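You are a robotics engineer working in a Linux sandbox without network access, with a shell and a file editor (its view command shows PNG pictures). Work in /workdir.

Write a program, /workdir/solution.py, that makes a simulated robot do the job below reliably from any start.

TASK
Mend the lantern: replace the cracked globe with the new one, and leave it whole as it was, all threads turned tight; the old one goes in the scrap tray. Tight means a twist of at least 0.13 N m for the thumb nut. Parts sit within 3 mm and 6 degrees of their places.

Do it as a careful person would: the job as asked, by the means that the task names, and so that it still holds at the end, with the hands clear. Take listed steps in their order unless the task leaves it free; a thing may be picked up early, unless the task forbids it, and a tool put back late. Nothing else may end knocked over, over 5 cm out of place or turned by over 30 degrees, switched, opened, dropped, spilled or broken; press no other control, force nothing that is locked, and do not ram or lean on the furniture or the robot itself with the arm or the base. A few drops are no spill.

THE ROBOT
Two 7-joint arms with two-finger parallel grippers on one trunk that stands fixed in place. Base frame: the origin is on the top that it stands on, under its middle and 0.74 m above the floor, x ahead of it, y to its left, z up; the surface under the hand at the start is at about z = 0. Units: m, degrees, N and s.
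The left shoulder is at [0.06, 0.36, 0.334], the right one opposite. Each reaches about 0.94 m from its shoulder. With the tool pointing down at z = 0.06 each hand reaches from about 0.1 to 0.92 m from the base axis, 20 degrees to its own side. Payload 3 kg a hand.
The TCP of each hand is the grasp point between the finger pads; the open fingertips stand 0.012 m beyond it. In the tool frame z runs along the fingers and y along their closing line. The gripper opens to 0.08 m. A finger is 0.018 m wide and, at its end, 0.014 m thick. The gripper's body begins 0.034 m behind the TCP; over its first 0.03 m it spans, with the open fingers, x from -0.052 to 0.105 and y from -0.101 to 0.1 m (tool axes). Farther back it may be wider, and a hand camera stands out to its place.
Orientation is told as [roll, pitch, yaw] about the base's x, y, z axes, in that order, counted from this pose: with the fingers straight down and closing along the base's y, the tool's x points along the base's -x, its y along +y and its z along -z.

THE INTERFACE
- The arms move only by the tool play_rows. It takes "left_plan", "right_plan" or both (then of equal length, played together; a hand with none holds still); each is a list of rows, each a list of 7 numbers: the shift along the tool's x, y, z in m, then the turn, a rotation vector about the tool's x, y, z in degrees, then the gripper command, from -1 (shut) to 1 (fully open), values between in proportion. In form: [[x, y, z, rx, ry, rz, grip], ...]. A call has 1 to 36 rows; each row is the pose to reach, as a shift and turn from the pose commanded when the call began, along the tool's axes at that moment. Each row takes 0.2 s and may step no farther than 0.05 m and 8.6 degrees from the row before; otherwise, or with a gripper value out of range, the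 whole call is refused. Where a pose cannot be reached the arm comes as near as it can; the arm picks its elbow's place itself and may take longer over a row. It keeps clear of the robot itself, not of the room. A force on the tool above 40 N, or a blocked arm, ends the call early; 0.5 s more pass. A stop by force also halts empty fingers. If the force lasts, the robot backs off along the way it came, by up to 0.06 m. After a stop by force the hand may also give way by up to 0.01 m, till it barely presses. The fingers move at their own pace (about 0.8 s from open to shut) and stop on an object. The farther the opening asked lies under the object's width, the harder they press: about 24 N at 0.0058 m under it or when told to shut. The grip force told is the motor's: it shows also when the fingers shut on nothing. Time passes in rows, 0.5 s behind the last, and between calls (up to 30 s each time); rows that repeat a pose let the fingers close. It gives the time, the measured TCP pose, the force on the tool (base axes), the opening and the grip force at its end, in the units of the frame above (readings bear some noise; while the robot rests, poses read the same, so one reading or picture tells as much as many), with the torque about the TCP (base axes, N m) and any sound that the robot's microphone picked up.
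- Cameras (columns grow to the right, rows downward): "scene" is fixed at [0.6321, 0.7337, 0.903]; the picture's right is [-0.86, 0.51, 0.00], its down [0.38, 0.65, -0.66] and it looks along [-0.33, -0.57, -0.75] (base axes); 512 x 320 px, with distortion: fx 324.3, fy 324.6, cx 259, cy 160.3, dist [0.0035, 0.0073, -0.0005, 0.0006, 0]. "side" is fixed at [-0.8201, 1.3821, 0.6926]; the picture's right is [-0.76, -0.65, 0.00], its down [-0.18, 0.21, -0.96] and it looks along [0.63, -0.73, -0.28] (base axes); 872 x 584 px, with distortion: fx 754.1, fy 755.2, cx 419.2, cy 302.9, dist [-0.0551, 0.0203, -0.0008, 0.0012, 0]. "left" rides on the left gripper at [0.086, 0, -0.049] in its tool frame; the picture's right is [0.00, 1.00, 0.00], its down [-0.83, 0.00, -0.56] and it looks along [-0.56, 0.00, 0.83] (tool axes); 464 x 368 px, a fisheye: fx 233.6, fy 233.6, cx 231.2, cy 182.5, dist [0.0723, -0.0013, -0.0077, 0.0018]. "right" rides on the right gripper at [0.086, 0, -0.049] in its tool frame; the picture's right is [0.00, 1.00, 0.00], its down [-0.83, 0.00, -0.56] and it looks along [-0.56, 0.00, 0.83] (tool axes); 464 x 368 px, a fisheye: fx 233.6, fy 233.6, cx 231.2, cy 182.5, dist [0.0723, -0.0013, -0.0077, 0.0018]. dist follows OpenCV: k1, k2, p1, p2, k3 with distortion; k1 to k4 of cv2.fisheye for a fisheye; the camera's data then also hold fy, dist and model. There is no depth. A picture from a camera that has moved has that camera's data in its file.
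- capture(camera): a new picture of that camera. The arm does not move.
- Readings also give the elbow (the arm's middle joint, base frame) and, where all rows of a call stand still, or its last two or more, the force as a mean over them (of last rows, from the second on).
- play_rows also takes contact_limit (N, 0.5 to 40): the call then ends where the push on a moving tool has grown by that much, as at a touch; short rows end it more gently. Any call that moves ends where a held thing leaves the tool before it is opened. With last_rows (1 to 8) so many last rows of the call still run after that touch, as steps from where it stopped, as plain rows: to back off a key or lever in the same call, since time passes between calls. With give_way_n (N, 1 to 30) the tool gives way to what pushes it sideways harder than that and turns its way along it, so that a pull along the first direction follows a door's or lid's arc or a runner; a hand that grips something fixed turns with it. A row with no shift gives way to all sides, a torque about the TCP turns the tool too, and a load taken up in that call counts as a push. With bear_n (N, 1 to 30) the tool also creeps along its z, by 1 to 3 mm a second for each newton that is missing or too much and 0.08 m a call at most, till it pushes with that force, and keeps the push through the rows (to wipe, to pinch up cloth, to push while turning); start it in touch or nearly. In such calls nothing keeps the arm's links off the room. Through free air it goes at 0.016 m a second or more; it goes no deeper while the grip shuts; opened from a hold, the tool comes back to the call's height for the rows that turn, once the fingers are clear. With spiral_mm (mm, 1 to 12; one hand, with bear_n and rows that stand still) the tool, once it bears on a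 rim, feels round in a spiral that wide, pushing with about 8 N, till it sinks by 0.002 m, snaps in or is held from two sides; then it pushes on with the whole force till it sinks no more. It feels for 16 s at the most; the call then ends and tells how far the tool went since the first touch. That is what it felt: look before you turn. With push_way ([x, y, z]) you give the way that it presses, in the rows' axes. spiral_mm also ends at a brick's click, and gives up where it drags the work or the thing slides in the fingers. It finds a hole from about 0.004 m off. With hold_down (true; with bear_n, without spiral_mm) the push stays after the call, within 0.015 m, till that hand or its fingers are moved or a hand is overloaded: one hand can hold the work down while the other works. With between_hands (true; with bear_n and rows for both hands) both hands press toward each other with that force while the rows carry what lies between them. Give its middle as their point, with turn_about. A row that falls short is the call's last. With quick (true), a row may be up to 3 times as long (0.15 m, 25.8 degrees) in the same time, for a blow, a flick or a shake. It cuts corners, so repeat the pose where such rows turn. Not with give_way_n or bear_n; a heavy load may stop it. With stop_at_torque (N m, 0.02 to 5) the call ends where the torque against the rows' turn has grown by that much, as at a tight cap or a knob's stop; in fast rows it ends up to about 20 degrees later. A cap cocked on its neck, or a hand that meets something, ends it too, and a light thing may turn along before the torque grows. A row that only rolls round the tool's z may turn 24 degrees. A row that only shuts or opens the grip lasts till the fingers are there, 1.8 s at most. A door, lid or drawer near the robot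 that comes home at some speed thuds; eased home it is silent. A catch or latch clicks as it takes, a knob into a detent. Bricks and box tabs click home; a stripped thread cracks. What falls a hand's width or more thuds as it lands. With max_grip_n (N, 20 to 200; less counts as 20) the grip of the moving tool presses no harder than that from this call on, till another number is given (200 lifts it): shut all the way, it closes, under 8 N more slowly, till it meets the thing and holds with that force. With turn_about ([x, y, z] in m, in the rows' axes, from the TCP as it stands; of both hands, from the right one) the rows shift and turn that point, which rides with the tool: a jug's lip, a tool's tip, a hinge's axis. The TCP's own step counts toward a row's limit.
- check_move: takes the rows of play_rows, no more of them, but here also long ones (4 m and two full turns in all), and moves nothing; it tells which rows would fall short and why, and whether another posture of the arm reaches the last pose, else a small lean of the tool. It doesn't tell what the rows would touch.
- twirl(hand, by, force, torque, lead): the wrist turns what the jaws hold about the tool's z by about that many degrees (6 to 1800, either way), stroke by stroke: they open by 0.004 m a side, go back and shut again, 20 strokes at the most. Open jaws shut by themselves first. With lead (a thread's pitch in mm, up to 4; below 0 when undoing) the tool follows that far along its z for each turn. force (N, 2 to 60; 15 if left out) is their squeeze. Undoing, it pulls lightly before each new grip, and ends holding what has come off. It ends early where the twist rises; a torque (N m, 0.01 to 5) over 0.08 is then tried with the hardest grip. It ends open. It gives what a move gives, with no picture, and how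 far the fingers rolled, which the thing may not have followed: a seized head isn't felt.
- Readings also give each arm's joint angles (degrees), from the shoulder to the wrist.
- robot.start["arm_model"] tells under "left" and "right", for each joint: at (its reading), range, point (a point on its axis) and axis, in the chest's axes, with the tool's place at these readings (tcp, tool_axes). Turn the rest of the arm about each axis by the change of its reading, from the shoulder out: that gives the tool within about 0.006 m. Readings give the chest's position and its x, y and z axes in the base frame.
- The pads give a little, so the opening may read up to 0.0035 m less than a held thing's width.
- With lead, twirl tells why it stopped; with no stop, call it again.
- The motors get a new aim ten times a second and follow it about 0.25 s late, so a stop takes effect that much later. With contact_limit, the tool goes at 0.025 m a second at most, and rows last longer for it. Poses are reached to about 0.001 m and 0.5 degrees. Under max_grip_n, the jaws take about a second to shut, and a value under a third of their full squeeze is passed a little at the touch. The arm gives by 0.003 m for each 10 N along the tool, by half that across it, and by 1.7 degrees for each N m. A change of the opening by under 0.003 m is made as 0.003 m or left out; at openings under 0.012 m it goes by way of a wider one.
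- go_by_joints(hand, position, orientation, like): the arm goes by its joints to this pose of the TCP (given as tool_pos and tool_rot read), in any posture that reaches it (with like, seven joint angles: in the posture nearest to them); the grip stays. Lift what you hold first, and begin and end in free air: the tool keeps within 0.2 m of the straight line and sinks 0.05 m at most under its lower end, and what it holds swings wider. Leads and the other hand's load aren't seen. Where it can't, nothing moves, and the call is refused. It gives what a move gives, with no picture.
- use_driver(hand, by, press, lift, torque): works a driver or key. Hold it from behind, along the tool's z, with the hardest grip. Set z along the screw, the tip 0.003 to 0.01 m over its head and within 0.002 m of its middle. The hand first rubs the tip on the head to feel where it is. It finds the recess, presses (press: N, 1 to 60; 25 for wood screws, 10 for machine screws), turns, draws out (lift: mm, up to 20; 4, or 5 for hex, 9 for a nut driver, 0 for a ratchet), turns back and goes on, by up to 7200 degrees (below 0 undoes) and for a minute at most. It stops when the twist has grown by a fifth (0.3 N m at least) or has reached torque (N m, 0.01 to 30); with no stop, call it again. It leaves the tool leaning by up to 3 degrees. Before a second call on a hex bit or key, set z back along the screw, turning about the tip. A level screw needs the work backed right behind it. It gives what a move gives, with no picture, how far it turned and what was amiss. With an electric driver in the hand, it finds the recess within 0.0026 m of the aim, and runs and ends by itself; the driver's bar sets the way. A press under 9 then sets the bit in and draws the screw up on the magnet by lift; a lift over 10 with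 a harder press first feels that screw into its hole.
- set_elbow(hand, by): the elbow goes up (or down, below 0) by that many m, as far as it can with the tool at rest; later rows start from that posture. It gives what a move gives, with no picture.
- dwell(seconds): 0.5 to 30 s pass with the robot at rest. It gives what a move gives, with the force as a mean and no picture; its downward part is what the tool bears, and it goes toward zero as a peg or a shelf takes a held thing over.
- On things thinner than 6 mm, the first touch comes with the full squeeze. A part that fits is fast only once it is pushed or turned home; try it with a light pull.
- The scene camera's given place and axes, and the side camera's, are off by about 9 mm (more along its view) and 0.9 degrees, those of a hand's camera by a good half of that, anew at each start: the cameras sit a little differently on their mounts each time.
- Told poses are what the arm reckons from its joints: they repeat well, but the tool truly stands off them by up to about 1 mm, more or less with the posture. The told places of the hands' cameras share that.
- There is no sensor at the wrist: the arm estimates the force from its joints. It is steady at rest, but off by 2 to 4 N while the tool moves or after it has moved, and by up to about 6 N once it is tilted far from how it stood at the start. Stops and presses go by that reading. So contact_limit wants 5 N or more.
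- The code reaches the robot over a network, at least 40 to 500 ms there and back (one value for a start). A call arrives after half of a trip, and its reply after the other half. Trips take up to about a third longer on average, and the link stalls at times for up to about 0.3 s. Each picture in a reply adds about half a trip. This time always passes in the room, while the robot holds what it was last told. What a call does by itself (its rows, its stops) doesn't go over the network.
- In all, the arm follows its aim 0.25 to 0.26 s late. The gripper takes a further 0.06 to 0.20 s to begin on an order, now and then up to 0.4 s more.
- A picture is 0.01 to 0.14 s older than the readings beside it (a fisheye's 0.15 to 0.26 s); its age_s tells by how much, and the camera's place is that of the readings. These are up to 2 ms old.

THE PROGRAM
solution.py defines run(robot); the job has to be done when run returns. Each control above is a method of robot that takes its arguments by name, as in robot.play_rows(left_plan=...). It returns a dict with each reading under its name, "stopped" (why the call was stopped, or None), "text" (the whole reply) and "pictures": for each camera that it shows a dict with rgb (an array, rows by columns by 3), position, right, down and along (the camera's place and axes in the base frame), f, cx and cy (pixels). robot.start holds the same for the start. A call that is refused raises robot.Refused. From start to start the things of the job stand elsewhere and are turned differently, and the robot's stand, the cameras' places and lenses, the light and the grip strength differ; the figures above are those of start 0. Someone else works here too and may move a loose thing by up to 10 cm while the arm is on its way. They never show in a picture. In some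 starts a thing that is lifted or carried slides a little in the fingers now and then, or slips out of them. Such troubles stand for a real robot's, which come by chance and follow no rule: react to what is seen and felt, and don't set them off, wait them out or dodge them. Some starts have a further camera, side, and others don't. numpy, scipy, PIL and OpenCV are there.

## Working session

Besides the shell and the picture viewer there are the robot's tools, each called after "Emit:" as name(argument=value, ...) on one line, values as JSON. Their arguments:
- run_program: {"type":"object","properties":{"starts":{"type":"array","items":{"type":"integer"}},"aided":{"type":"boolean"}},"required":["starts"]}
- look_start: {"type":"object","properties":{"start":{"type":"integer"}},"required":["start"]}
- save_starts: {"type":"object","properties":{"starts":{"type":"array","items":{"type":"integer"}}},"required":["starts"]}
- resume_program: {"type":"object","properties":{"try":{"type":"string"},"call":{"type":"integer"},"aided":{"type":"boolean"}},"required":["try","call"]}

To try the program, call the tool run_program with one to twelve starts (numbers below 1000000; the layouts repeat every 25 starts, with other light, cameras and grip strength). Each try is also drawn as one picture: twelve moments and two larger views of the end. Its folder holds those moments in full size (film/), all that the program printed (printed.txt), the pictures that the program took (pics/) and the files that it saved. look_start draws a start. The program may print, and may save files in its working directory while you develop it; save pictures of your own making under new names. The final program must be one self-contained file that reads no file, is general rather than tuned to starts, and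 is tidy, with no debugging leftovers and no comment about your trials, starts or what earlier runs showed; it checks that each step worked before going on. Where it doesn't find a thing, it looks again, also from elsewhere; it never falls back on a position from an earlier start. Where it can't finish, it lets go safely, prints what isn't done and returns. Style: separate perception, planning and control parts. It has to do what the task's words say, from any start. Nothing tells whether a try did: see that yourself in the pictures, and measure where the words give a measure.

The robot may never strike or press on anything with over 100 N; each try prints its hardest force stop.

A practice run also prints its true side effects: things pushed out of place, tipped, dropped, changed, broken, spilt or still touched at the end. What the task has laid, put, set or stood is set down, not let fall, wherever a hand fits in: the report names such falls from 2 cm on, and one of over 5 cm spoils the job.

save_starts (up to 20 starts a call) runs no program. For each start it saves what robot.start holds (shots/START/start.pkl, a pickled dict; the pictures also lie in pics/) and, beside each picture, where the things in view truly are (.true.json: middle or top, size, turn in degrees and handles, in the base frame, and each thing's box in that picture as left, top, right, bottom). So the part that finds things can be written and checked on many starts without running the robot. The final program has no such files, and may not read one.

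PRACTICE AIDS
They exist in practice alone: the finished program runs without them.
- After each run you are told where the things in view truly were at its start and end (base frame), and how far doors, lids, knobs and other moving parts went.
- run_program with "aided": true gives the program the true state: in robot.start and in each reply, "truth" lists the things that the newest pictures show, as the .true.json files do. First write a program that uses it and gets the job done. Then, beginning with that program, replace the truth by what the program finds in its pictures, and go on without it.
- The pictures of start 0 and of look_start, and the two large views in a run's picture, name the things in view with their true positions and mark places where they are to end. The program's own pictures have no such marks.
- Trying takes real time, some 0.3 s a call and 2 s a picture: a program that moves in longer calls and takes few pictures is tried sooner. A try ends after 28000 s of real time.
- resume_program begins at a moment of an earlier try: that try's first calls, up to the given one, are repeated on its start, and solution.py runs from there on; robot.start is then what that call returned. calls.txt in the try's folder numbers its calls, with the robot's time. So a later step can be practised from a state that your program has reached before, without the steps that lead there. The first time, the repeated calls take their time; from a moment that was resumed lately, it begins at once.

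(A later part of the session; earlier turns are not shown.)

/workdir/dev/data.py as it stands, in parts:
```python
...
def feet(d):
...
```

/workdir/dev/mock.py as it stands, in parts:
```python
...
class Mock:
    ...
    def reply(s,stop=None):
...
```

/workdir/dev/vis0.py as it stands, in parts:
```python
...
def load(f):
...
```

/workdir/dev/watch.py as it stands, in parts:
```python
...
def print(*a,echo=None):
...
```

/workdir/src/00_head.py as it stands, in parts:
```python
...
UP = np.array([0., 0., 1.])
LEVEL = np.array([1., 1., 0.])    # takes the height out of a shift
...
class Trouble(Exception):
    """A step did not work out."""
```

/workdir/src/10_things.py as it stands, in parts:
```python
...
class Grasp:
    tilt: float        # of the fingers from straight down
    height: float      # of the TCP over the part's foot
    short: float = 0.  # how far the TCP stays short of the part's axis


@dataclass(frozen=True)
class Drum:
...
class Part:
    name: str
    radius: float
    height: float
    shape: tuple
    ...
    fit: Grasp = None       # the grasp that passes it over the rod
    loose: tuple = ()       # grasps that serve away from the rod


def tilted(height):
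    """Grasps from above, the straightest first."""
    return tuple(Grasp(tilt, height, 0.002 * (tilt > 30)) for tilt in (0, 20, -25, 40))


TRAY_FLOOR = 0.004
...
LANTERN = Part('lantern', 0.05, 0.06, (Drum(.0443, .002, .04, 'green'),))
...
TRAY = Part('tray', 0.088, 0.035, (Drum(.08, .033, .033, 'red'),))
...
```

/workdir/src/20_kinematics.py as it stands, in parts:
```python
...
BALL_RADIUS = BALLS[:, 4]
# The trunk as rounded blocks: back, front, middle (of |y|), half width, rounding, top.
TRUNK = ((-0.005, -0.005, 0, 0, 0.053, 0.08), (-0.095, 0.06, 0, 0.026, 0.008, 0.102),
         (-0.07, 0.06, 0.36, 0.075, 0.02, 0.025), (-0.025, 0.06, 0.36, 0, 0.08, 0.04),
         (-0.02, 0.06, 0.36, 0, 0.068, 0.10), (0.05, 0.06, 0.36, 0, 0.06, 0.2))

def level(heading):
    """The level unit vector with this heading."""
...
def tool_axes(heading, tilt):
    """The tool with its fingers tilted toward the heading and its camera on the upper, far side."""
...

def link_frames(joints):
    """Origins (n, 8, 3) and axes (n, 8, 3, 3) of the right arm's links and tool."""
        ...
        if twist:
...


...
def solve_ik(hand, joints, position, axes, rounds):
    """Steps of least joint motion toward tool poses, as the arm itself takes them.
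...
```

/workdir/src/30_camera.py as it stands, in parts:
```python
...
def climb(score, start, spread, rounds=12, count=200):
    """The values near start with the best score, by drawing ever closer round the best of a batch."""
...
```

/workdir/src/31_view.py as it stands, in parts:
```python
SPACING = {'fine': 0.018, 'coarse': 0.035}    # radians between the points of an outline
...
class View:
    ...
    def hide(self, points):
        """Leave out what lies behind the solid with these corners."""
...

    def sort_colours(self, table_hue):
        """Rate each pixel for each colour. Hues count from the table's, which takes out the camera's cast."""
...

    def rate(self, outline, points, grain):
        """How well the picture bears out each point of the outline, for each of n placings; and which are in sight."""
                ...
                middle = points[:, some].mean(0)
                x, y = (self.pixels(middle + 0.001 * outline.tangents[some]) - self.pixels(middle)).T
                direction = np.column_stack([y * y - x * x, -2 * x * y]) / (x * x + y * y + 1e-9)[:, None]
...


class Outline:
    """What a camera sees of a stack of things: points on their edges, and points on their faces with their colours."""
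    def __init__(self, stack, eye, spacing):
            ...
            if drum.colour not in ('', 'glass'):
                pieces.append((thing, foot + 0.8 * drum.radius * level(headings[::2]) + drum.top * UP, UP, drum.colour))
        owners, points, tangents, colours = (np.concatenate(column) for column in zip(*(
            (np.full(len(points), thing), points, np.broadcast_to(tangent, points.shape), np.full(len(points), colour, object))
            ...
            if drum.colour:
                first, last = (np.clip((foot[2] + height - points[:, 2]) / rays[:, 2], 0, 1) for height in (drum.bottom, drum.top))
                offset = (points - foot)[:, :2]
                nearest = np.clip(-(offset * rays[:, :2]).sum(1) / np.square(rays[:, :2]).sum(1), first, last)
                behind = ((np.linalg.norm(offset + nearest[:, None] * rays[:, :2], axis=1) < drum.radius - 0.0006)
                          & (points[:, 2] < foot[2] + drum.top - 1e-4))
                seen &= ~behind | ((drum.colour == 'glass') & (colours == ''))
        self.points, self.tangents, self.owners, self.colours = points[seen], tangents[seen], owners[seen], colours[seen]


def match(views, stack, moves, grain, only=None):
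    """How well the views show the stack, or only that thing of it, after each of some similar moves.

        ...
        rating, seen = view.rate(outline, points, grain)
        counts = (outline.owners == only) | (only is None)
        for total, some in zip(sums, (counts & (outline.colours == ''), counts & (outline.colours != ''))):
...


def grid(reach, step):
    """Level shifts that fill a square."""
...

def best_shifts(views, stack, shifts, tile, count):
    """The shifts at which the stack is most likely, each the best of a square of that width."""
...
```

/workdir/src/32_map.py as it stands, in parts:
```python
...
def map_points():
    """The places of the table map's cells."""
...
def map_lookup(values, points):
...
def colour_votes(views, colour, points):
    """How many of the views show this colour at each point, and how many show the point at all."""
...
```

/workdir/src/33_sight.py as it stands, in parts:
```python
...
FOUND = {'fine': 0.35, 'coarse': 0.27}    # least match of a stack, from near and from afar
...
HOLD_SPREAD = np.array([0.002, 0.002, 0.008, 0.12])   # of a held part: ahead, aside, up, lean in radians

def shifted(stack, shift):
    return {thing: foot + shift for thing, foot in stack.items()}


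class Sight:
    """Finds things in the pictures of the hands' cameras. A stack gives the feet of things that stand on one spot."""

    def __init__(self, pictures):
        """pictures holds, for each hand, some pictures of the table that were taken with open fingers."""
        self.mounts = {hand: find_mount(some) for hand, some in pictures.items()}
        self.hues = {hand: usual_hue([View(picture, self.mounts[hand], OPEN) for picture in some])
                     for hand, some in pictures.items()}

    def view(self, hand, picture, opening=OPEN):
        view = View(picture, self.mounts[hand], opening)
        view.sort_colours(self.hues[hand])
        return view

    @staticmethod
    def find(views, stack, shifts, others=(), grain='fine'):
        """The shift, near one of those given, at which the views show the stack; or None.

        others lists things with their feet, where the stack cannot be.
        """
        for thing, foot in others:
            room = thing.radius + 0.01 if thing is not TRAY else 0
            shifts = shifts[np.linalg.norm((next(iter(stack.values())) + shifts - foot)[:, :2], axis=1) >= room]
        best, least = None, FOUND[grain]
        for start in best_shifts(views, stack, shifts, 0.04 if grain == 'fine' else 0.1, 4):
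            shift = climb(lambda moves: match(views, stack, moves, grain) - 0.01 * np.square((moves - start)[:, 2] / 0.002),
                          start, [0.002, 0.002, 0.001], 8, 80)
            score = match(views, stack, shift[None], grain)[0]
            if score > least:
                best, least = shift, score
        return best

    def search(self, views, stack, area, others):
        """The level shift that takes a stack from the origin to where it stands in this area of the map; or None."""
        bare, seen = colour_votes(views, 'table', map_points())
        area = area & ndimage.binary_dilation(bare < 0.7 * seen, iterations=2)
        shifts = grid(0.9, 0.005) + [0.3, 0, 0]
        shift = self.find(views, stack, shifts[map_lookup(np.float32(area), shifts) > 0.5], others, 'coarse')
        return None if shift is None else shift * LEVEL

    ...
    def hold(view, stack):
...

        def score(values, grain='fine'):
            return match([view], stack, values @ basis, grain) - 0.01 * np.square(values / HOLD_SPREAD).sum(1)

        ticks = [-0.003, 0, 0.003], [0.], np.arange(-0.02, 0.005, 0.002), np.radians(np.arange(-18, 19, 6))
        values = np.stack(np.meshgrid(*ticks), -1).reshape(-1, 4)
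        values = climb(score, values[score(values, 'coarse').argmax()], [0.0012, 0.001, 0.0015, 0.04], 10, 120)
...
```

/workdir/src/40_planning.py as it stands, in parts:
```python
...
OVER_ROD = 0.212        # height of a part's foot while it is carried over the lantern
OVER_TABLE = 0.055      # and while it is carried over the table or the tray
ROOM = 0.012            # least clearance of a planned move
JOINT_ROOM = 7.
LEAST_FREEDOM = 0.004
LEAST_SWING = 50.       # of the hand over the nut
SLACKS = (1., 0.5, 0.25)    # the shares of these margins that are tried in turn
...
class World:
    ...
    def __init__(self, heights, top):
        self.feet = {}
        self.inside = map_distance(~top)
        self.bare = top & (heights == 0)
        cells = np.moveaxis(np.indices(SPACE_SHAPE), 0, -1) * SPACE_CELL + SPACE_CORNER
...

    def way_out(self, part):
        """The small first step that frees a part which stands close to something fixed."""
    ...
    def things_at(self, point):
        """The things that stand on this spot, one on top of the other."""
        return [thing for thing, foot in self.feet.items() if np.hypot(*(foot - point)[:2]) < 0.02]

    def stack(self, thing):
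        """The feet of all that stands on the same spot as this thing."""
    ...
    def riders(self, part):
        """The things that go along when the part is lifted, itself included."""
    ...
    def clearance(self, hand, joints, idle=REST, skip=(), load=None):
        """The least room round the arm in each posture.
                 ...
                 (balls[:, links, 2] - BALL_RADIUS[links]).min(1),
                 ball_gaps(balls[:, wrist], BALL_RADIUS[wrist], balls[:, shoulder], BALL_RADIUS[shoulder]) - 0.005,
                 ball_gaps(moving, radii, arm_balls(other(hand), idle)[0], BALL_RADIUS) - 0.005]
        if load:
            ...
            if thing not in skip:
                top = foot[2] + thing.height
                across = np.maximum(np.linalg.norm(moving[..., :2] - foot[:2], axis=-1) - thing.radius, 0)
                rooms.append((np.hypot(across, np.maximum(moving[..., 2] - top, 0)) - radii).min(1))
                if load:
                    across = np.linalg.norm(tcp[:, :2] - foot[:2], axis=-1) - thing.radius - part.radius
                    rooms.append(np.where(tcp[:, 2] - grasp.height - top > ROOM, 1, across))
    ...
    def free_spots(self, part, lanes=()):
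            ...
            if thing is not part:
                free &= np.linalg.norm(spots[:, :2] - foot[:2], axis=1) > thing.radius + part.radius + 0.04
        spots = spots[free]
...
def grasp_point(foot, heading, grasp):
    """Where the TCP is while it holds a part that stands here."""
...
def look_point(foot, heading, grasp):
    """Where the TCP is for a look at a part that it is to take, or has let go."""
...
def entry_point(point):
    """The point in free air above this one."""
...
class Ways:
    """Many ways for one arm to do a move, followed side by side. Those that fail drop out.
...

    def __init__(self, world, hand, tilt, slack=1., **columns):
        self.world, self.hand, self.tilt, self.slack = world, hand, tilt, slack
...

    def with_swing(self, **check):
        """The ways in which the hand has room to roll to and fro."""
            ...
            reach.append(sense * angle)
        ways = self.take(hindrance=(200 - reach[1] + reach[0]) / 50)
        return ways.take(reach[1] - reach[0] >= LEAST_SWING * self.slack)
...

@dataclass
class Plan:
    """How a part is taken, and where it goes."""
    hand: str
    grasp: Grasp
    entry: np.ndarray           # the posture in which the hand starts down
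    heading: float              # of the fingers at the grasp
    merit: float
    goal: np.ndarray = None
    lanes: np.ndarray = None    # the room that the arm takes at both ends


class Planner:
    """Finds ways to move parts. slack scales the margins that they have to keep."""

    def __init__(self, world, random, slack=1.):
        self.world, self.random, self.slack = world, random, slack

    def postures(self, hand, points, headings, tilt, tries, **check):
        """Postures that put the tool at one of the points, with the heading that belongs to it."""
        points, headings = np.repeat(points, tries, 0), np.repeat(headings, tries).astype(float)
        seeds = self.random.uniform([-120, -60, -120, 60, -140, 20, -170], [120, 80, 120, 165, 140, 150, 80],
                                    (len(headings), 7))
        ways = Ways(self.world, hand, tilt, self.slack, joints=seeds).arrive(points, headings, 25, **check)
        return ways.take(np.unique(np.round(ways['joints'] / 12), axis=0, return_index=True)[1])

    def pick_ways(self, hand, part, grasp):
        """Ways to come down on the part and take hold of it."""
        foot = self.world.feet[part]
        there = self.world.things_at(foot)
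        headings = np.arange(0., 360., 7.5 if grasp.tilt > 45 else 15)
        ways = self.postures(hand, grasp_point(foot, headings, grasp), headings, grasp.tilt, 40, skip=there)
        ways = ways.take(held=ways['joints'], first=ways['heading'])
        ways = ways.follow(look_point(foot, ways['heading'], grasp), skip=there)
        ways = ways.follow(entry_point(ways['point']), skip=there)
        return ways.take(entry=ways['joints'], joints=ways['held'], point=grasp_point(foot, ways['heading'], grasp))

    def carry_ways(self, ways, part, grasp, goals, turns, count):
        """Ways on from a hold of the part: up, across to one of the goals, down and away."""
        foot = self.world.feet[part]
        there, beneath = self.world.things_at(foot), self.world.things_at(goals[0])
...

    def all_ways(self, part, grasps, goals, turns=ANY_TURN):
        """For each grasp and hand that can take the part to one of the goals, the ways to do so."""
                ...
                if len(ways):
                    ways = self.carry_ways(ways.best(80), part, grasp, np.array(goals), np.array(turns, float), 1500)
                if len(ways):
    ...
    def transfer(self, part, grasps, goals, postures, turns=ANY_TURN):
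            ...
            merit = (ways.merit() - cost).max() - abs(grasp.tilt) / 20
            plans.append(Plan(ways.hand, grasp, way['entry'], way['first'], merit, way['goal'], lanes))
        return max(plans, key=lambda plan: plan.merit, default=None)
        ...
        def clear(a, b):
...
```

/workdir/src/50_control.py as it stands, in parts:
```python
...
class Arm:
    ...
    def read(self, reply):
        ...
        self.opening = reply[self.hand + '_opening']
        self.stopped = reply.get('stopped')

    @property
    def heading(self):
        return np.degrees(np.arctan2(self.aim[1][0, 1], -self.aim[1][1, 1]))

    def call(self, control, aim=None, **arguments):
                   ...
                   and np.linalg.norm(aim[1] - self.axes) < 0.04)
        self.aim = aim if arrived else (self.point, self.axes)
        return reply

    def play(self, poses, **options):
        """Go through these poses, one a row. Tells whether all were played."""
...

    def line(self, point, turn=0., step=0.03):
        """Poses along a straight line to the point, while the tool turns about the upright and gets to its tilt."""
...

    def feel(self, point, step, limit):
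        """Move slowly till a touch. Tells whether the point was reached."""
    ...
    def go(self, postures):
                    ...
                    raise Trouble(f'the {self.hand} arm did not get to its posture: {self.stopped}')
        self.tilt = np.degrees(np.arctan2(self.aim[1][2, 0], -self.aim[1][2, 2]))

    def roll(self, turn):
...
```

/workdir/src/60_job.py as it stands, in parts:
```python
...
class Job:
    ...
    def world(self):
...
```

```bash
cd /workdir; cp -r src old/src_ctx4
python3 - <<'E'
import re
def sub(f,a,b,n=1):
    s=open(f).read(); assert s.count(a)>=1,(f,a); open(f,'w').write(s.replace(a,b) if n==0 else s.replace(a,b,n))
f='src/20_kinematics.py'
sub(f,"""# The trunk as rounded blocks: back, front, middle (of |y|), half width, rounding, top.""","""# The trunk, with the room that the robot keeps round it, as rounded blocks:
# back, front, middle (of |y|), half width, rounding, top.""")
sub(f,"(-0.02, 0.06, 0.36, 0, 0.068, 0.10), (0.05, 0.06, 0.36, 0, 0.06, 0.2))","(-0.02, 0.06, 0.36, 0, 0.068, 0.10), (0.06, 0.06, 0.36, 0, 0.092, 0.17))")
sub(f,'''def link_frames(joints):''','''def heading_of(axes):
    return np.degrees(np.arctan2(axes[0, 1], -axes[1, 1]))


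def tilt_of(axes):
    return np.degrees(np.arctan2(axes[2, 0], -axes[2, 2]))


def link_frames(joints):''')

f='src/10_things.py'
sub(f,"""    short: float = 0.  # how far the TCP stays short of the part's axis
""","""    short: float = 0.  # how far the TCP stays short of the part's axis
    spin: float = None   # for a part that lies: the hand's heading from that of its axis
    put: 'Grasp' = None  # and what the grasp has become when the part is set down
""")
sub(f,"""    loose: tuple = ()       # grasps that serve away from the rod
""","""    loose: tuple = ()       # grasps that serve away from the rod

    def middle(self, lean):
        \"\"\"The height of the part's middle when it rests with its axis leaning so far from upright.\"\"\"
        sin, cos = np.abs(np.sin(np.radians(lean))), np.cos(np.radians(lean))
        rims = [(drum.radius, height) for drum in self.shape for height in (drum.bottom, drum.top)] + [(0, 0)]
        return np.max([radius * sin + (self.height / 2 - height) * cos for radius, height in rims], 0)
""")

f='src/40_planning.py'
sub(f,"""OVER_TABLE = 0.055      # and while it is carried over the table or the tray
ROOM = 0.012            # least clearance of a planned move
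""","""OVER_TABLE = 0.055      # and while it is carried over the table or the tray
BESIDE = 0.125          # so far from the rod a part goes from the one height to the other
ROOM = 0.012            # least clearance of a planned move
OWN_ROOM, ARMS_ROOM = 0.012, 0.018    # what the robot adds to that within an arm, and between the arms
""")
sub(f,"""        self.feet = {}
        self.inside""","""        self.feet = {}
        self.lying = {}     # the heading and lean of the axes of parts that have fallen
        self.inside""")
sub(f,"""    def way_out(self, part):""","""    def extent(self, thing):
        \"\"\"The radius and height of the room that a thing takes.\"\"\"
        if thing not in self.lying:
            return thing.radius, thing.height
        return np.hypot(thing.radius, thing.height / 2), max(2 * thing.radius, thing.height)

    def way_out(self, part):""")
sub(f,"np.hypot(*(foot - point)[:2]) < 0.02]","np.hypot(*(foot - point)[:2]) < 0.035]")
sub(f,"BALL_RADIUS[shoulder]) - 0.005,","BALL_RADIUS[shoulder]) - OWN_ROOM,")
sub(f,"BALL_RADIUS) - 0.005]","BALL_RADIUS) - ARMS_ROOM]")
sub(f,"""                top = foot[2] + thing.height
                across = np.maximum(np.linalg.norm(moving[..., :2] - foot[:2], axis=-1) - thing.radius, 0)
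""","""                radius, top = np.add(self.extent(thing), (0, foot[2]))
                across = np.maximum(np.linalg.norm(moving[..., :2] - foot[:2], axis=-1) - radius, 0)
""")
sub(f,"axis=-1) - thing.radius - part.radius","axis=-1) - radius - part.radius")
sub(f,"> thing.radius + part.radius + 0.04","> self.extent(thing)[0] + part.radius + 0.04")
s=open(f).read()
a=s.index("    def __init__(self, world, hand, tilt, slack=1., **columns):"); b=s.index("    def with_swing(self")
s=s[:a]+'''    def __init__(self, world, hand, slack=1., **columns):
        self.world, self.hand, self.slack = world, hand, slack
        count = len(columns['joints'])
        self.columns = dict(room=np.ones(count), joint_room=np.full(count, 90.), freedom=np.ones(count)) | columns

    def __len__(self):
        return len(self.columns['joints'])

    def __getitem__(self, name):
        return self.columns[name]

    def take(self, index=slice(None), **columns):
        """Some of the ways, with new columns."""
        kept = {name: column[index] for name, column in self.columns.items()}
        return Ways(self.world, self.hand, self.slack, **kept | columns)

    def arrive(self, point, heading, tilt, rounds, **check):
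        """The ways that get to these poses from where they are."""
        joints, miss, freedom = solve_ik(self.hand, self['joints'], point, tool_axes(heading, tilt), rounds)
        ways = self.take(joints=joints, point=point, heading=heading, tilt=tilt, freedom=np.minimum(self['freedom'], freedom),
                         joint_room=np.minimum(self['joint_room'], joint_room(joints)))
        ways = ways.take((miss < 0.002) & (ways['joint_room'] > JOINT_ROOM * self.slack)
                         & (ways['freedom'] > LEAST_FREEDOM * self.slack))
        if len(ways):
            ways = ways.take(room=np.minimum(ways['room'], self.world.clearance(self.hand, ways['joints'], **check)))
        return ways.take(ways['room'] > ROOM * self.slack)

    def follow(self, point, turn=0., pitch=0., **check):
        """The ways that get along a straight line to these points while their heading and tilt change so much."""
        ways = self.take(shift=point - self['point'], spin=turn + np.zeros(len(self)), pitch=pitch + np.zeros(len(self)))
        steps = int(max(np.linalg.norm(ways['shift'], axis=1).max(initial=0) / 0.035,
                        np.hypot(ways['spin'], ways['pitch']).max(initial=0) / 12)) + 1
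        for _ in range(steps):
            if len(ways):
                ways = ways.arrive(ways['point'] + ways['shift'] / steps, ways['heading'] + ways['spin'] / steps,
                                   ways['tilt'] + ways['pitch'] / steps, 2, **check)
        return ways

'''+s[b:]
a=s.index("@dataclass\nclass Plan:"); b=s.index("    def all_ways(self")
s=s[:a]+'''@dataclass
class Plan:
    """How a part is taken, and where it goes."""
    hand: str
    grasp: Grasp
    entry: np.ndarray           # the posture in which the hand starts down
    heading: float              # of the fingers at the grasp
    merit: float
    goal: np.ndarray = None
    exit: np.ndarray = None     # the posture in which the hand ends, over the goal
    lanes: np.ndarray = None    # the room that the arm takes at both ends


class Planner:
    """Finds ways to move parts.

    slack scales the margins that they have to keep. failed lists the parts and plans that did not work out.
    """

    def __init__(self, world, random, slack=1., failed=()):
        self.world, self.random, self.slack, self.failed = world, random, slack, failed

    def postures(self, hand, points, headings, tilt, tries, **check):
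        """Postures that put the tool at one of the points, with the heading that belongs to it."""
        points, headings = np.repeat(points, tries, 0), np.repeat(headings, tries).astype(float)
        seeds = self.random.uniform([-120, -60, -120, 60, -140, 20, -170], [120, 80, 120, 165, 140, 150, 80],
                                    (len(headings), 7))
        ways = Ways(self.world, hand, self.slack, joints=seeds)
        ways = ways.arrive(points, headings, np.full(len(ways), float(tilt)), 25, **check)
        return ways.take(np.unique(np.round(ways['joints'] / 12), axis=0, return_index=True)[1])

    def pick_ways(self, hand, part, grasp):
        """Ways to come down on the part and take hold of it."""
        foot = self.world.feet[part]
        there = self.world.things_at(foot)
        headings, tries = np.arange(0., 360., 7.5 if grasp.tilt > 45 else 15), 40
        if grasp.spin is not None:
            headings, tries = np.array([self.world.lying[part][0] + grasp.spin]), 300
        ways = self.postures(hand, grasp_point(foot, headings, grasp), headings, grasp.tilt, tries, skip=there)
        ways = ways.take(held=ways['joints'], first=ways['heading'])
        ways = ways.follow(look_point(foot, ways['heading'], grasp), skip=there)
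        ways = ways.follow(entry_point(ways['point']), skip=there)
        hindrance = np.zeros(len(ways))
        for thing, plan in self.failed:
            hindrance += 2 * (thing is part and plan.hand == hand) * (np.abs(ways['joints'] - plan.entry).max(1) < 40)
        return ways.take(entry=ways['joints'], joints=ways['held'], hindrance=hindrance,
                         point=grasp_point(foot, ways['heading'], grasp))

    def stops(self, part, grasp, start, heading, goal, turn, high):
        """The corners of n carrying paths, as the TCP's place with the turn and the pitch on the way there (n, 5, 5).

        Unless it is a high one, a path keeps low while it is not over the lantern.
        """
        foot, put = self.world.feet[part], grasp.put or grasp
        off, onto = (LANTERN in self.world.things_at(place) for place in (foot, goal[0]))
        near = np.minimum(BESIDE / (1e-6 + np.linalg.norm((goal - foot) * LEVEL, axis=1)), 1)
        share = np.where(off, near, 1 - near * onto)
        early = np.where(high, share, not off) * turn
        first, second = (np.where(high | over, OVER_ROD, OVER_TABLE)[:, None] * UP + put.height * UP for over in (off, onto))
        out = start + self.world.way_out(part)
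        end = grasp_point(goal, heading + turn, put) * LEVEL
        bend = (out + share[:, None] * (end - out)) * LEVEL
        points = np.stack([out, out * LEVEL + first, bend + first, bend + second, end + second], 1)
        turns = np.column_stack([0 * turn, 0 * turn, early, 0 * turn, turn - early])
        return np.dstack([points, turns, np.tile([0, 0, put.tilt - grasp.tilt, 0, 0], (len(turn), 1))])

    def carry_ways(self, ways, part, grasp, goals, turns, count):
        """Ways on from a hold of the part: up, across to one of the goals, down and away."""
        foot, put = self.world.feet[part], grasp.put or grasp
        there, carried = self.world.things_at(foot), self.world.riders(part)
        which, goal, turn, high = np.indices((len(ways), len(goals), len(turns), 2)).reshape(4, -1)
        length = np.linalg.norm(goals[goal, :2] - foot[:2], axis=1) / 0.12 + np.abs(turns[turn]) / 120
        effort = length + high * (1.5 + length / 2)
        chosen = np.argsort(length + high + 1.5 * np.log(self.random.exponential(size=len(effort))))[:count]
        ways = ways.take(which[chosen], goal=goals[goal[chosen]], turn=turns[turn[chosen]], effort=effort[chosen])
        ways = ways.take(stops=self.stops(part, grasp, ways['point'], ways['heading'], ways['goal'], ways['turn'], high[chosen] > 0))
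        for index in range(5):
            stop, check = ways['stops'][:, index], dict(skip=there) if index < 2 else dict(skip=carried, load=(part, put))
            ways = ways.follow(stop[:, :3], stop[:, 3], stop[:, 4], **check)
        at_goal = self.world.things_at(goals[0]) + carried
        ways = ways.follow(grasp_point(ways['goal'], ways['heading'], put), skip=at_goal, load=(part, put))
        ways = ways.take(placed=ways['joints'])
        ways = ways.follow(look_point(ways['goal'], ways['heading'], put), skip=at_goal)
        return ways.follow(entry_point(ways['point']), skip=at_goal)

'''+s[b:]
s=s.replace("ways = self.take(hindrance=(200 - reach[1] + reach[0]) / 50)","ways = self.take(hindrance=self['hindrance'] + (200 - reach[1] + reach[0]) / 50)")
s=s.replace("merit, way['goal'], lanes))","merit, way['goal'], way['joints'], lanes))")
s=s.replace("np.array(turns, float), 1500)","np.array(turns, float), 2000)")
open(f,'w').write(s)
E
grep -n "ways.tilt\|self.tilt" src/40_planning.py; cd dev; cat t_held.py
```

```text
from data import *
PARTS={p.name:p for p in NAMES}
def cases(tags=('held',),pat='02[3567]_*'):
    for d in pics(tags,pat):
        nm=d['meta'].get('part') if 'meta' in d else None
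        if nm is None: continue
        p=PARTS[nm]; v=view(d); A=v.tool_axes; hd=np.degrees(np.arctan2(A[0,1],-A[1,1])); tilt=np.degrees(np.arctan2(A[2,0],-A[2,2]))
        g=min((p.fit,)+p.loose,key=lambda g:abs(g.tilt-tilt)); foot=v.tcp-grasp_point(0,hd,g); s={p:foot}
        t=d['truth'][NAMES[p]]; tr=d['truth'].get(NAMES[REFLECTOR])
        if p is OLD_GLOBE and g.tilt>60 and np.linalg.norm(np.subtract(tr['centre'],t['centre']))<.06: s[REFLECTOR]=foot+.063*UP
        e=np.array(t['centre'])-p.height/2*UP-foot
        yield d,v,p,s,hd,np.array([e@level(hd),e@level(hd+90),e[2]]),t['tilt']
def fit(v,s,hd,prior=np.array([.002,.002,.008,.12]),w=.01):
    B=np.zeros((4,6)); B[0,:3],B[1,:3],B[2,2],B[3,3:]=level(hd),level(hd+90),1,level(hd+90)
    sc=lambda X,g: match([v],s,X@B,g)-w*np.square(X/prior).sum(1)
    G=np.stack(np.meshgrid([-.003,0,.003],[0.],np.arange(-.014,.005,.002),np.radians([-12,-6,0,6,12])),-1).reshape(-1,4)
    b=G[sc(G,'coarse').argmax()]
    b=climb(lambda X:sc(X,'fine'),b,[.0012,.001,.0015,.04],10,120)
    return b,b@B,match([v],s,(b@B)[None],'fine')[0]
if __name__=='__main__':
    R={}
    for d,v,p,s,hd,e,tl in cases():
        t=time.time(); b,m,q=fit(v,s,hd); t=time.time()-t
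        c=s[p]+p.height/2*UP; c2=v.tcp+Rotation.from_rotvec(m[3:]).apply(c+m[:3]-v.tcp)-c
        est=np.array([c2@level(hd),c2@level(hd+90),c2[2]])
        R.setdefault(label(s)+str(round(np.degrees(np.arctan2(v.tool_axes[2,0],-v.tool_axes[2,2]))/25)*25),[]).append((*((est-e)*1e3),np.degrees(b[3]),q,tl,np.linalg.norm(e)*1e3))
        if tl or np.linalg.norm(e)>.0025: print(d['file'][14:-4],label(s),'true',(e*1e3).round(1),tl,'est',(est*1e3).round(1),np.degrees(b[3]).round(1),round(q,2),round(t,2))
    for k,r in R.items():
        r=np.array(r); r=r[r[:,5]==0]; print(f'{k:14s}',len(r),'mean',r[:,:4].mean(0).round(1),'sd',r[:,:4].std(0).round(1),'max',abs(r[:,:4]).max(0).round(1),'q',np.percentile(r[:,4],[0,10,50]).round(2))
```

```bash
cd /workdir; python3 - <<'E'
def sub(f,a,b):
    s=open(f).read(); assert s.count(a)==1,(f,a,s.count(a)); open(f,'w').write(s.replace(a,b))
def between(f,a,b,new):
    s=open(f).read(); i=s.index(a); j=s.index(b,i) if b else len(s); open(f,'w').write(s[:i]+new+s[j:])
f='src/40_planning.py'
sub(f,"def stops(self, part, grasp, start, heading, goal, turn, high):","def stops(self, ways, part, grasp):")
sub(f,"The corners of n carrying paths, as the TCP's place with the turn and the pitch on the way there (n, 5, 5).","The corners of the ways' carrying paths, as the TCP's place with the turn and the pitch up to there (n, 5, 5).")
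sub(f,"""        off, onto = (LANTERN""","""        goal, turn, high = ways['goal'], ways['turn'], ways['high']
        off, onto = (LANTERN""")
sub(f,"out = start + self.world.way_out(part)","out = ways['point'] + self.world.way_out(part)")
sub(f,"grasp_point(goal, heading + turn, put) * LEVEL","grasp_point(goal, ways['heading'] + turn, put) * LEVEL")
sub(f,"np.tile([0, 0, put.tilt - grasp.tilt, 0, 0], (len(turn), 1))])","np.outer(put.tilt - ways['tilt'], [0, 0, 1, 0, 0])])")
between(f,"        ways = ways.take(which[chosen], goal=","        for index in range(5):","""        ways = ways.take(which[chosen], goal=goals[goal[chosen]], turn=turns[turn[chosen]], high=high[chosen] > 0,
                         effort=effort[chosen])
        ways = ways.take(stops=self.stops(ways, part, grasp))
""")

f='src/31_view.py'
sub(f,"""    def sort_colours(self""","""    def without(self, things):
        \"\"\"The same view less what these things hide. things lists them with their feet.\"\"\"
        view = copy(self)
        view.clear = self.clear.copy()
        for thing, foot in things:
            if thing is not TRAY and (foot - self.eye) @ self.axes[:, 2] > 0:
                view.hide(np.concatenate([foot + height * UP + drum.radius * level(np.arange(0., 360., 15))
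                                          for drum in thing.shape for height in (drum.bottom, drum.top)]))
        return view

    def sort_colours(self""")
sub(f,"def rate(self, outline, points, grain):","def rate(self, outline, points, tangents, grain):")
sub(f,"outline.tangents[some])","tangents[some])")
sub(f,"""                pieces.append((thing, foot + 0.8 * drum.radius * level(headings[::2]) + drum.top * UP, UP, drum.colour))
""","""                pieces += [(thing, foot + 0.8 * drum.radius * level(headings[::2]) + height * UP, UP, drum.colour)
                           for height in {drum.bottom, drum.top}]
""")
sub(f,"""                first, last = (np.clip((foot[2] + height - points[:, 2]) / rays[:, 2], 0, 1) for height in (drum.bottom, drum.top))
""","""                first, last = np.sort(np.clip((foot[2] + [[drum.bottom], [drum.top]] - points[:, 2]) / rays[:, 2], 0, 1), 0)
""")
sub(f,"""                behind = ((np.linalg.norm(offset + nearest[:, None] * rays[:, :2], axis=1) < drum.radius - 0.0006)
                          & (points[:, 2] < foot[2] + drum.top - 1e-4))
""","""                behind = (np.linalg.norm(offset + nearest[:, None] * rays[:, :2], axis=1) < drum.radius - 0.0006) & (last > 1e-4)
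""")
between(f,"def match(views","        counts = (outline",'''def shifted(stack, shift):
    return {thing: foot + shift for thing, foot in stack.items()}


def match(views, stack, moves, grain, only=None):
    """How well the views show the stack, or only that thing of it, after each of some similar moves.

    A move is a shift. It may come with a turn about the origin (a rotation vector), which is made first.
    """
    moves = np.pad(moves, ((0, 0), (0, 6 - moves.shape[1])))
    turns, usual = Rotation.from_rotvec(-moves[:, 3:]).as_matrix(), Rotation.from_rotvec(moves[:, 3:].mean(0))
    sums = np.zeros((2, 3, len(moves)))
    for view in views:
        outline = Outline(stack, usual.inv().apply(view.eye - moves[:, :3].mean(0)), SPACING[grain])
        rating, seen = view.rate(outline, outline.points @ turns + moves[:, None, :3], usual.apply(outline.tangents), grain)
''')
between(f,"def best_shifts(",None,'''def best_guesses(score, guesses, tile):
    """The best guess of each group, with its score, from the best down.

    A guess begins with a shift. Those of a group lie in one square of that width and are otherwise alike.
    """
    groups = np.unique(np.column_stack([np.round(guesses[:, :3] / tile), guesses[:, 3:]]), axis=0, return_inverse=True)[1]
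    found = []
    for some in (guesses[groups == index] for index in np.unique(groups)):
        scores = score(some)
        found.append((scores.max(), some[scores.argmax()]))
    return [guess for _, guess in sorted(found, key=lambda entry: -entry[0])]


''')
sub(f,"The best guess of each group, with its score, from the best down.","The best guess of each group, the likeliest first.")

f='src/33_sight.py'
sub(f,'''def shifted(stack, shift):
    return {thing: foot + shift for thing, foot in stack.items()}
''','''def apart(places, others):
    """Which of the places are not taken by the other things, which are listed with their feet."""
    free = np.ones(len(places), bool)
    for thing, foot in others:
        free &= (np.linalg.norm((places - foot)[:, :2], axis=1) > thing.radius + 0.01) | (thing is TRAY)
    return free


def covered(views, area):
    """Places in this area of the map where something may stand, since the views do not all show the bare table."""
    bare, seen = colour_votes(views, 'table', map_points())
    area = area & ndimage.binary_dilation(bare < 0.7 * seen, iterations=2)
    places = grid(0.9, 0.005) + [0.3, 0, 0]
    return places[map_lookup(np.float32(area), places) > 0.5]
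''')
between(f,"        for thing, foot in others:\n            room","            shift = climb(","""        shifts, best, least = shifts[apart(next(iter(stack.values())) + shifts, others)], None, FOUND[grain]
        for start in best_guesses(partial(match, views, stack, grain='coarse'), shifts, 0.04 if grain == 'fine' else 0.1)[:4]:
""")
between(f,"        bare, seen = colour_votes(views, 'table', map_points())\n        area = area & ndimage.binary_dilation(bare < 0.7 * seen, iterations=2)\n        shifts","        return None if shift","""        shift = self.find(views, stack, covered(views, area), others, 'coarse')
""")
sub(f,'''    @staticmethod
    def shows(''','''    @staticmethod
    def find_fallen(views, part, places, leans, grain):
        """Ways in which the part may rest near these places, the likeliest first.

        Each is given as its match and its pose: the place under the part's middle, the heading and lean of its axis.
        """
        def score(poses, grain=grain):
            middles = poses[:, :3] + part.middle(poses[:, 4])[:, None] * UP
            moves = np.column_stack([middles, np.radians(poses[:, 4:]) * level(poses[:, 3] + 90)])
            return match(views, {part: -part.height / 2 * UP}, moves, grain)

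        found = []
        for lean in leans if len(places) else ():
            headings = np.arange(0., 360., 10 if lean > 45 else 45) if lean % 180 else [0.]
            guesses = np.concatenate([np.pad(places, ((0, 0), (0, 2))) + [0, 0, 0, heading, lean] for heading in headings])
            for start in best_guesses(partial(score, grain='coarse'), guesses, 0.08)[:8]:
                spread = np.array([0.003, 0.003, 0.001, 5 if lean > 45 else 20, 2 if lean % 180 else 0.1])
                pose = climb(lambda poses: score(poses) - 0.003 * np.square((poses - start) / spread)[:, [2, 4]].sum(1),
                             start, spread, 8, 100)
                found.append((score(pose[None])[0], pose))
        return sorted((entry for entry in found if entry[0] > FOUND[grain]), key=lambda entry: -entry[0])

    @staticmethod
    def shows(''')
between(f,"        def score(values, grain='fine'):\n            return match([view], stack, values @ basis","        ticks =","""        def score(values, grain='fine'):
            moves = values @ basis + np.pad(view.tcp, (0, 3))
            return match([view], shifted(stack, -view.tcp), moves, grain) - 0.01 * np.square(values / HOLD_SPREAD).sum(1)

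""")

f='src/50_control.py'
sub(f,"        return np.degrees(np.arctan2(self.aim[1][0, 1], -self.aim[1][1, 1]))","        return heading_of(self.aim[1])")
sub(f,"        self.stopped = reply.get('stopped')\n","        self.stopped = reply.get('stopped') or ('out of reach' in reply['text'] and 'the pose is out of reach')\n")
sub(f,"""        self.aim = aim if arrived else (self.point, self.axes)
""","""        self.aim = aim if arrived else (self.point, self.axes)
        if control == 'go_by_joints' or abs(tilt_of(self.aim[1]) - self.tilt) > 4:
            self.tilt = tilt_of(self.aim[1])
""")
sub(f,"        self.tilt = np.degrees(np.arctan2(self.aim[1][2, 0], -self.aim[1][2, 2]))\n","")
between(f,"    def line(self","    def feel(",'''    def path(self, stops, step):
        """Poses along straight lines through the stops. Each is a point with the turn and the pitch up to there."""
        poses = [self.aim]
        for *point, turn, pitch in stops:
            origin, axes = poses[-1]
            self.tilt += pitch
            lean = Rotation.from_matrix(tool_axes(heading_of(axes), self.tilt) @ axes.T)
            count = int(max(np.linalg.norm(point - origin) / step, np.hypot(turn, np.degrees(lean.magnitude())) / 8)) + 1
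            if len(stops) == 1 or count > 1 or turn or np.linalg.norm(point - origin) > 0.001:
                poses += [(origin + share * (point - origin),
                           (Rotation.from_euler('z', share * turn, degrees=True) * lean ** share).as_matrix() @ axes)
                          for share in np.arange(1, count + 1) / count]
        return poses[1:]

    def line(self, point, turn=0., step=0.03):
        return self.path([(*point, turn, 0)], step)

    def move_through(self, stops, step=0.04):
        """Move through free air."""
        if not self.play(self.path(stops, step)) or np.linalg.norm(self.point - stops[-1][:3]) > 0.006:
            raise Trouble(f'the {self.hand} hand did not get there: {self.stopped}')

    def move(self, point, turn=0., step=0.03):
        self.move_through([(*point, turn, 0)], step)

''')
E
sed -n 1,60p src/50_control.py | grep -n "tilt" ; python3 -c "
import pickle; s=pickle.load(open('/workdir/shots/0/start.pkl','rb')); print([k for k in s])"
```

```text
8:        self.grip, self.tilt = 1., 0.
35:        if control == 'go_by_joints' or abs(tilt_of(self.aim[1]) - self.tilt) > 4:
36:            self.tilt = tilt_of(self.aim[1])
55:            self.tilt += pitch
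56:            lean = Rotation.from_matrix(tool_axes(heading_of(axes), self.tilt) @ axes.T)
['stopped', 'text', 'time_s', 'left_tool_pos', 'left_tool_rot', 'left_contact_force', 'left_torque', 'left_opening', 'left_grip_force', 'left_joint angles', 'left_elbow', 'right_tool_pos', 'right_tool_rot', 'right_contact_force', 'right_torque', 'right_opening', 'right_grip_force', 'right_joint angles', 'right_elbow', 'chest position', 'chest axes', 'pictures', 'arm_model']
```

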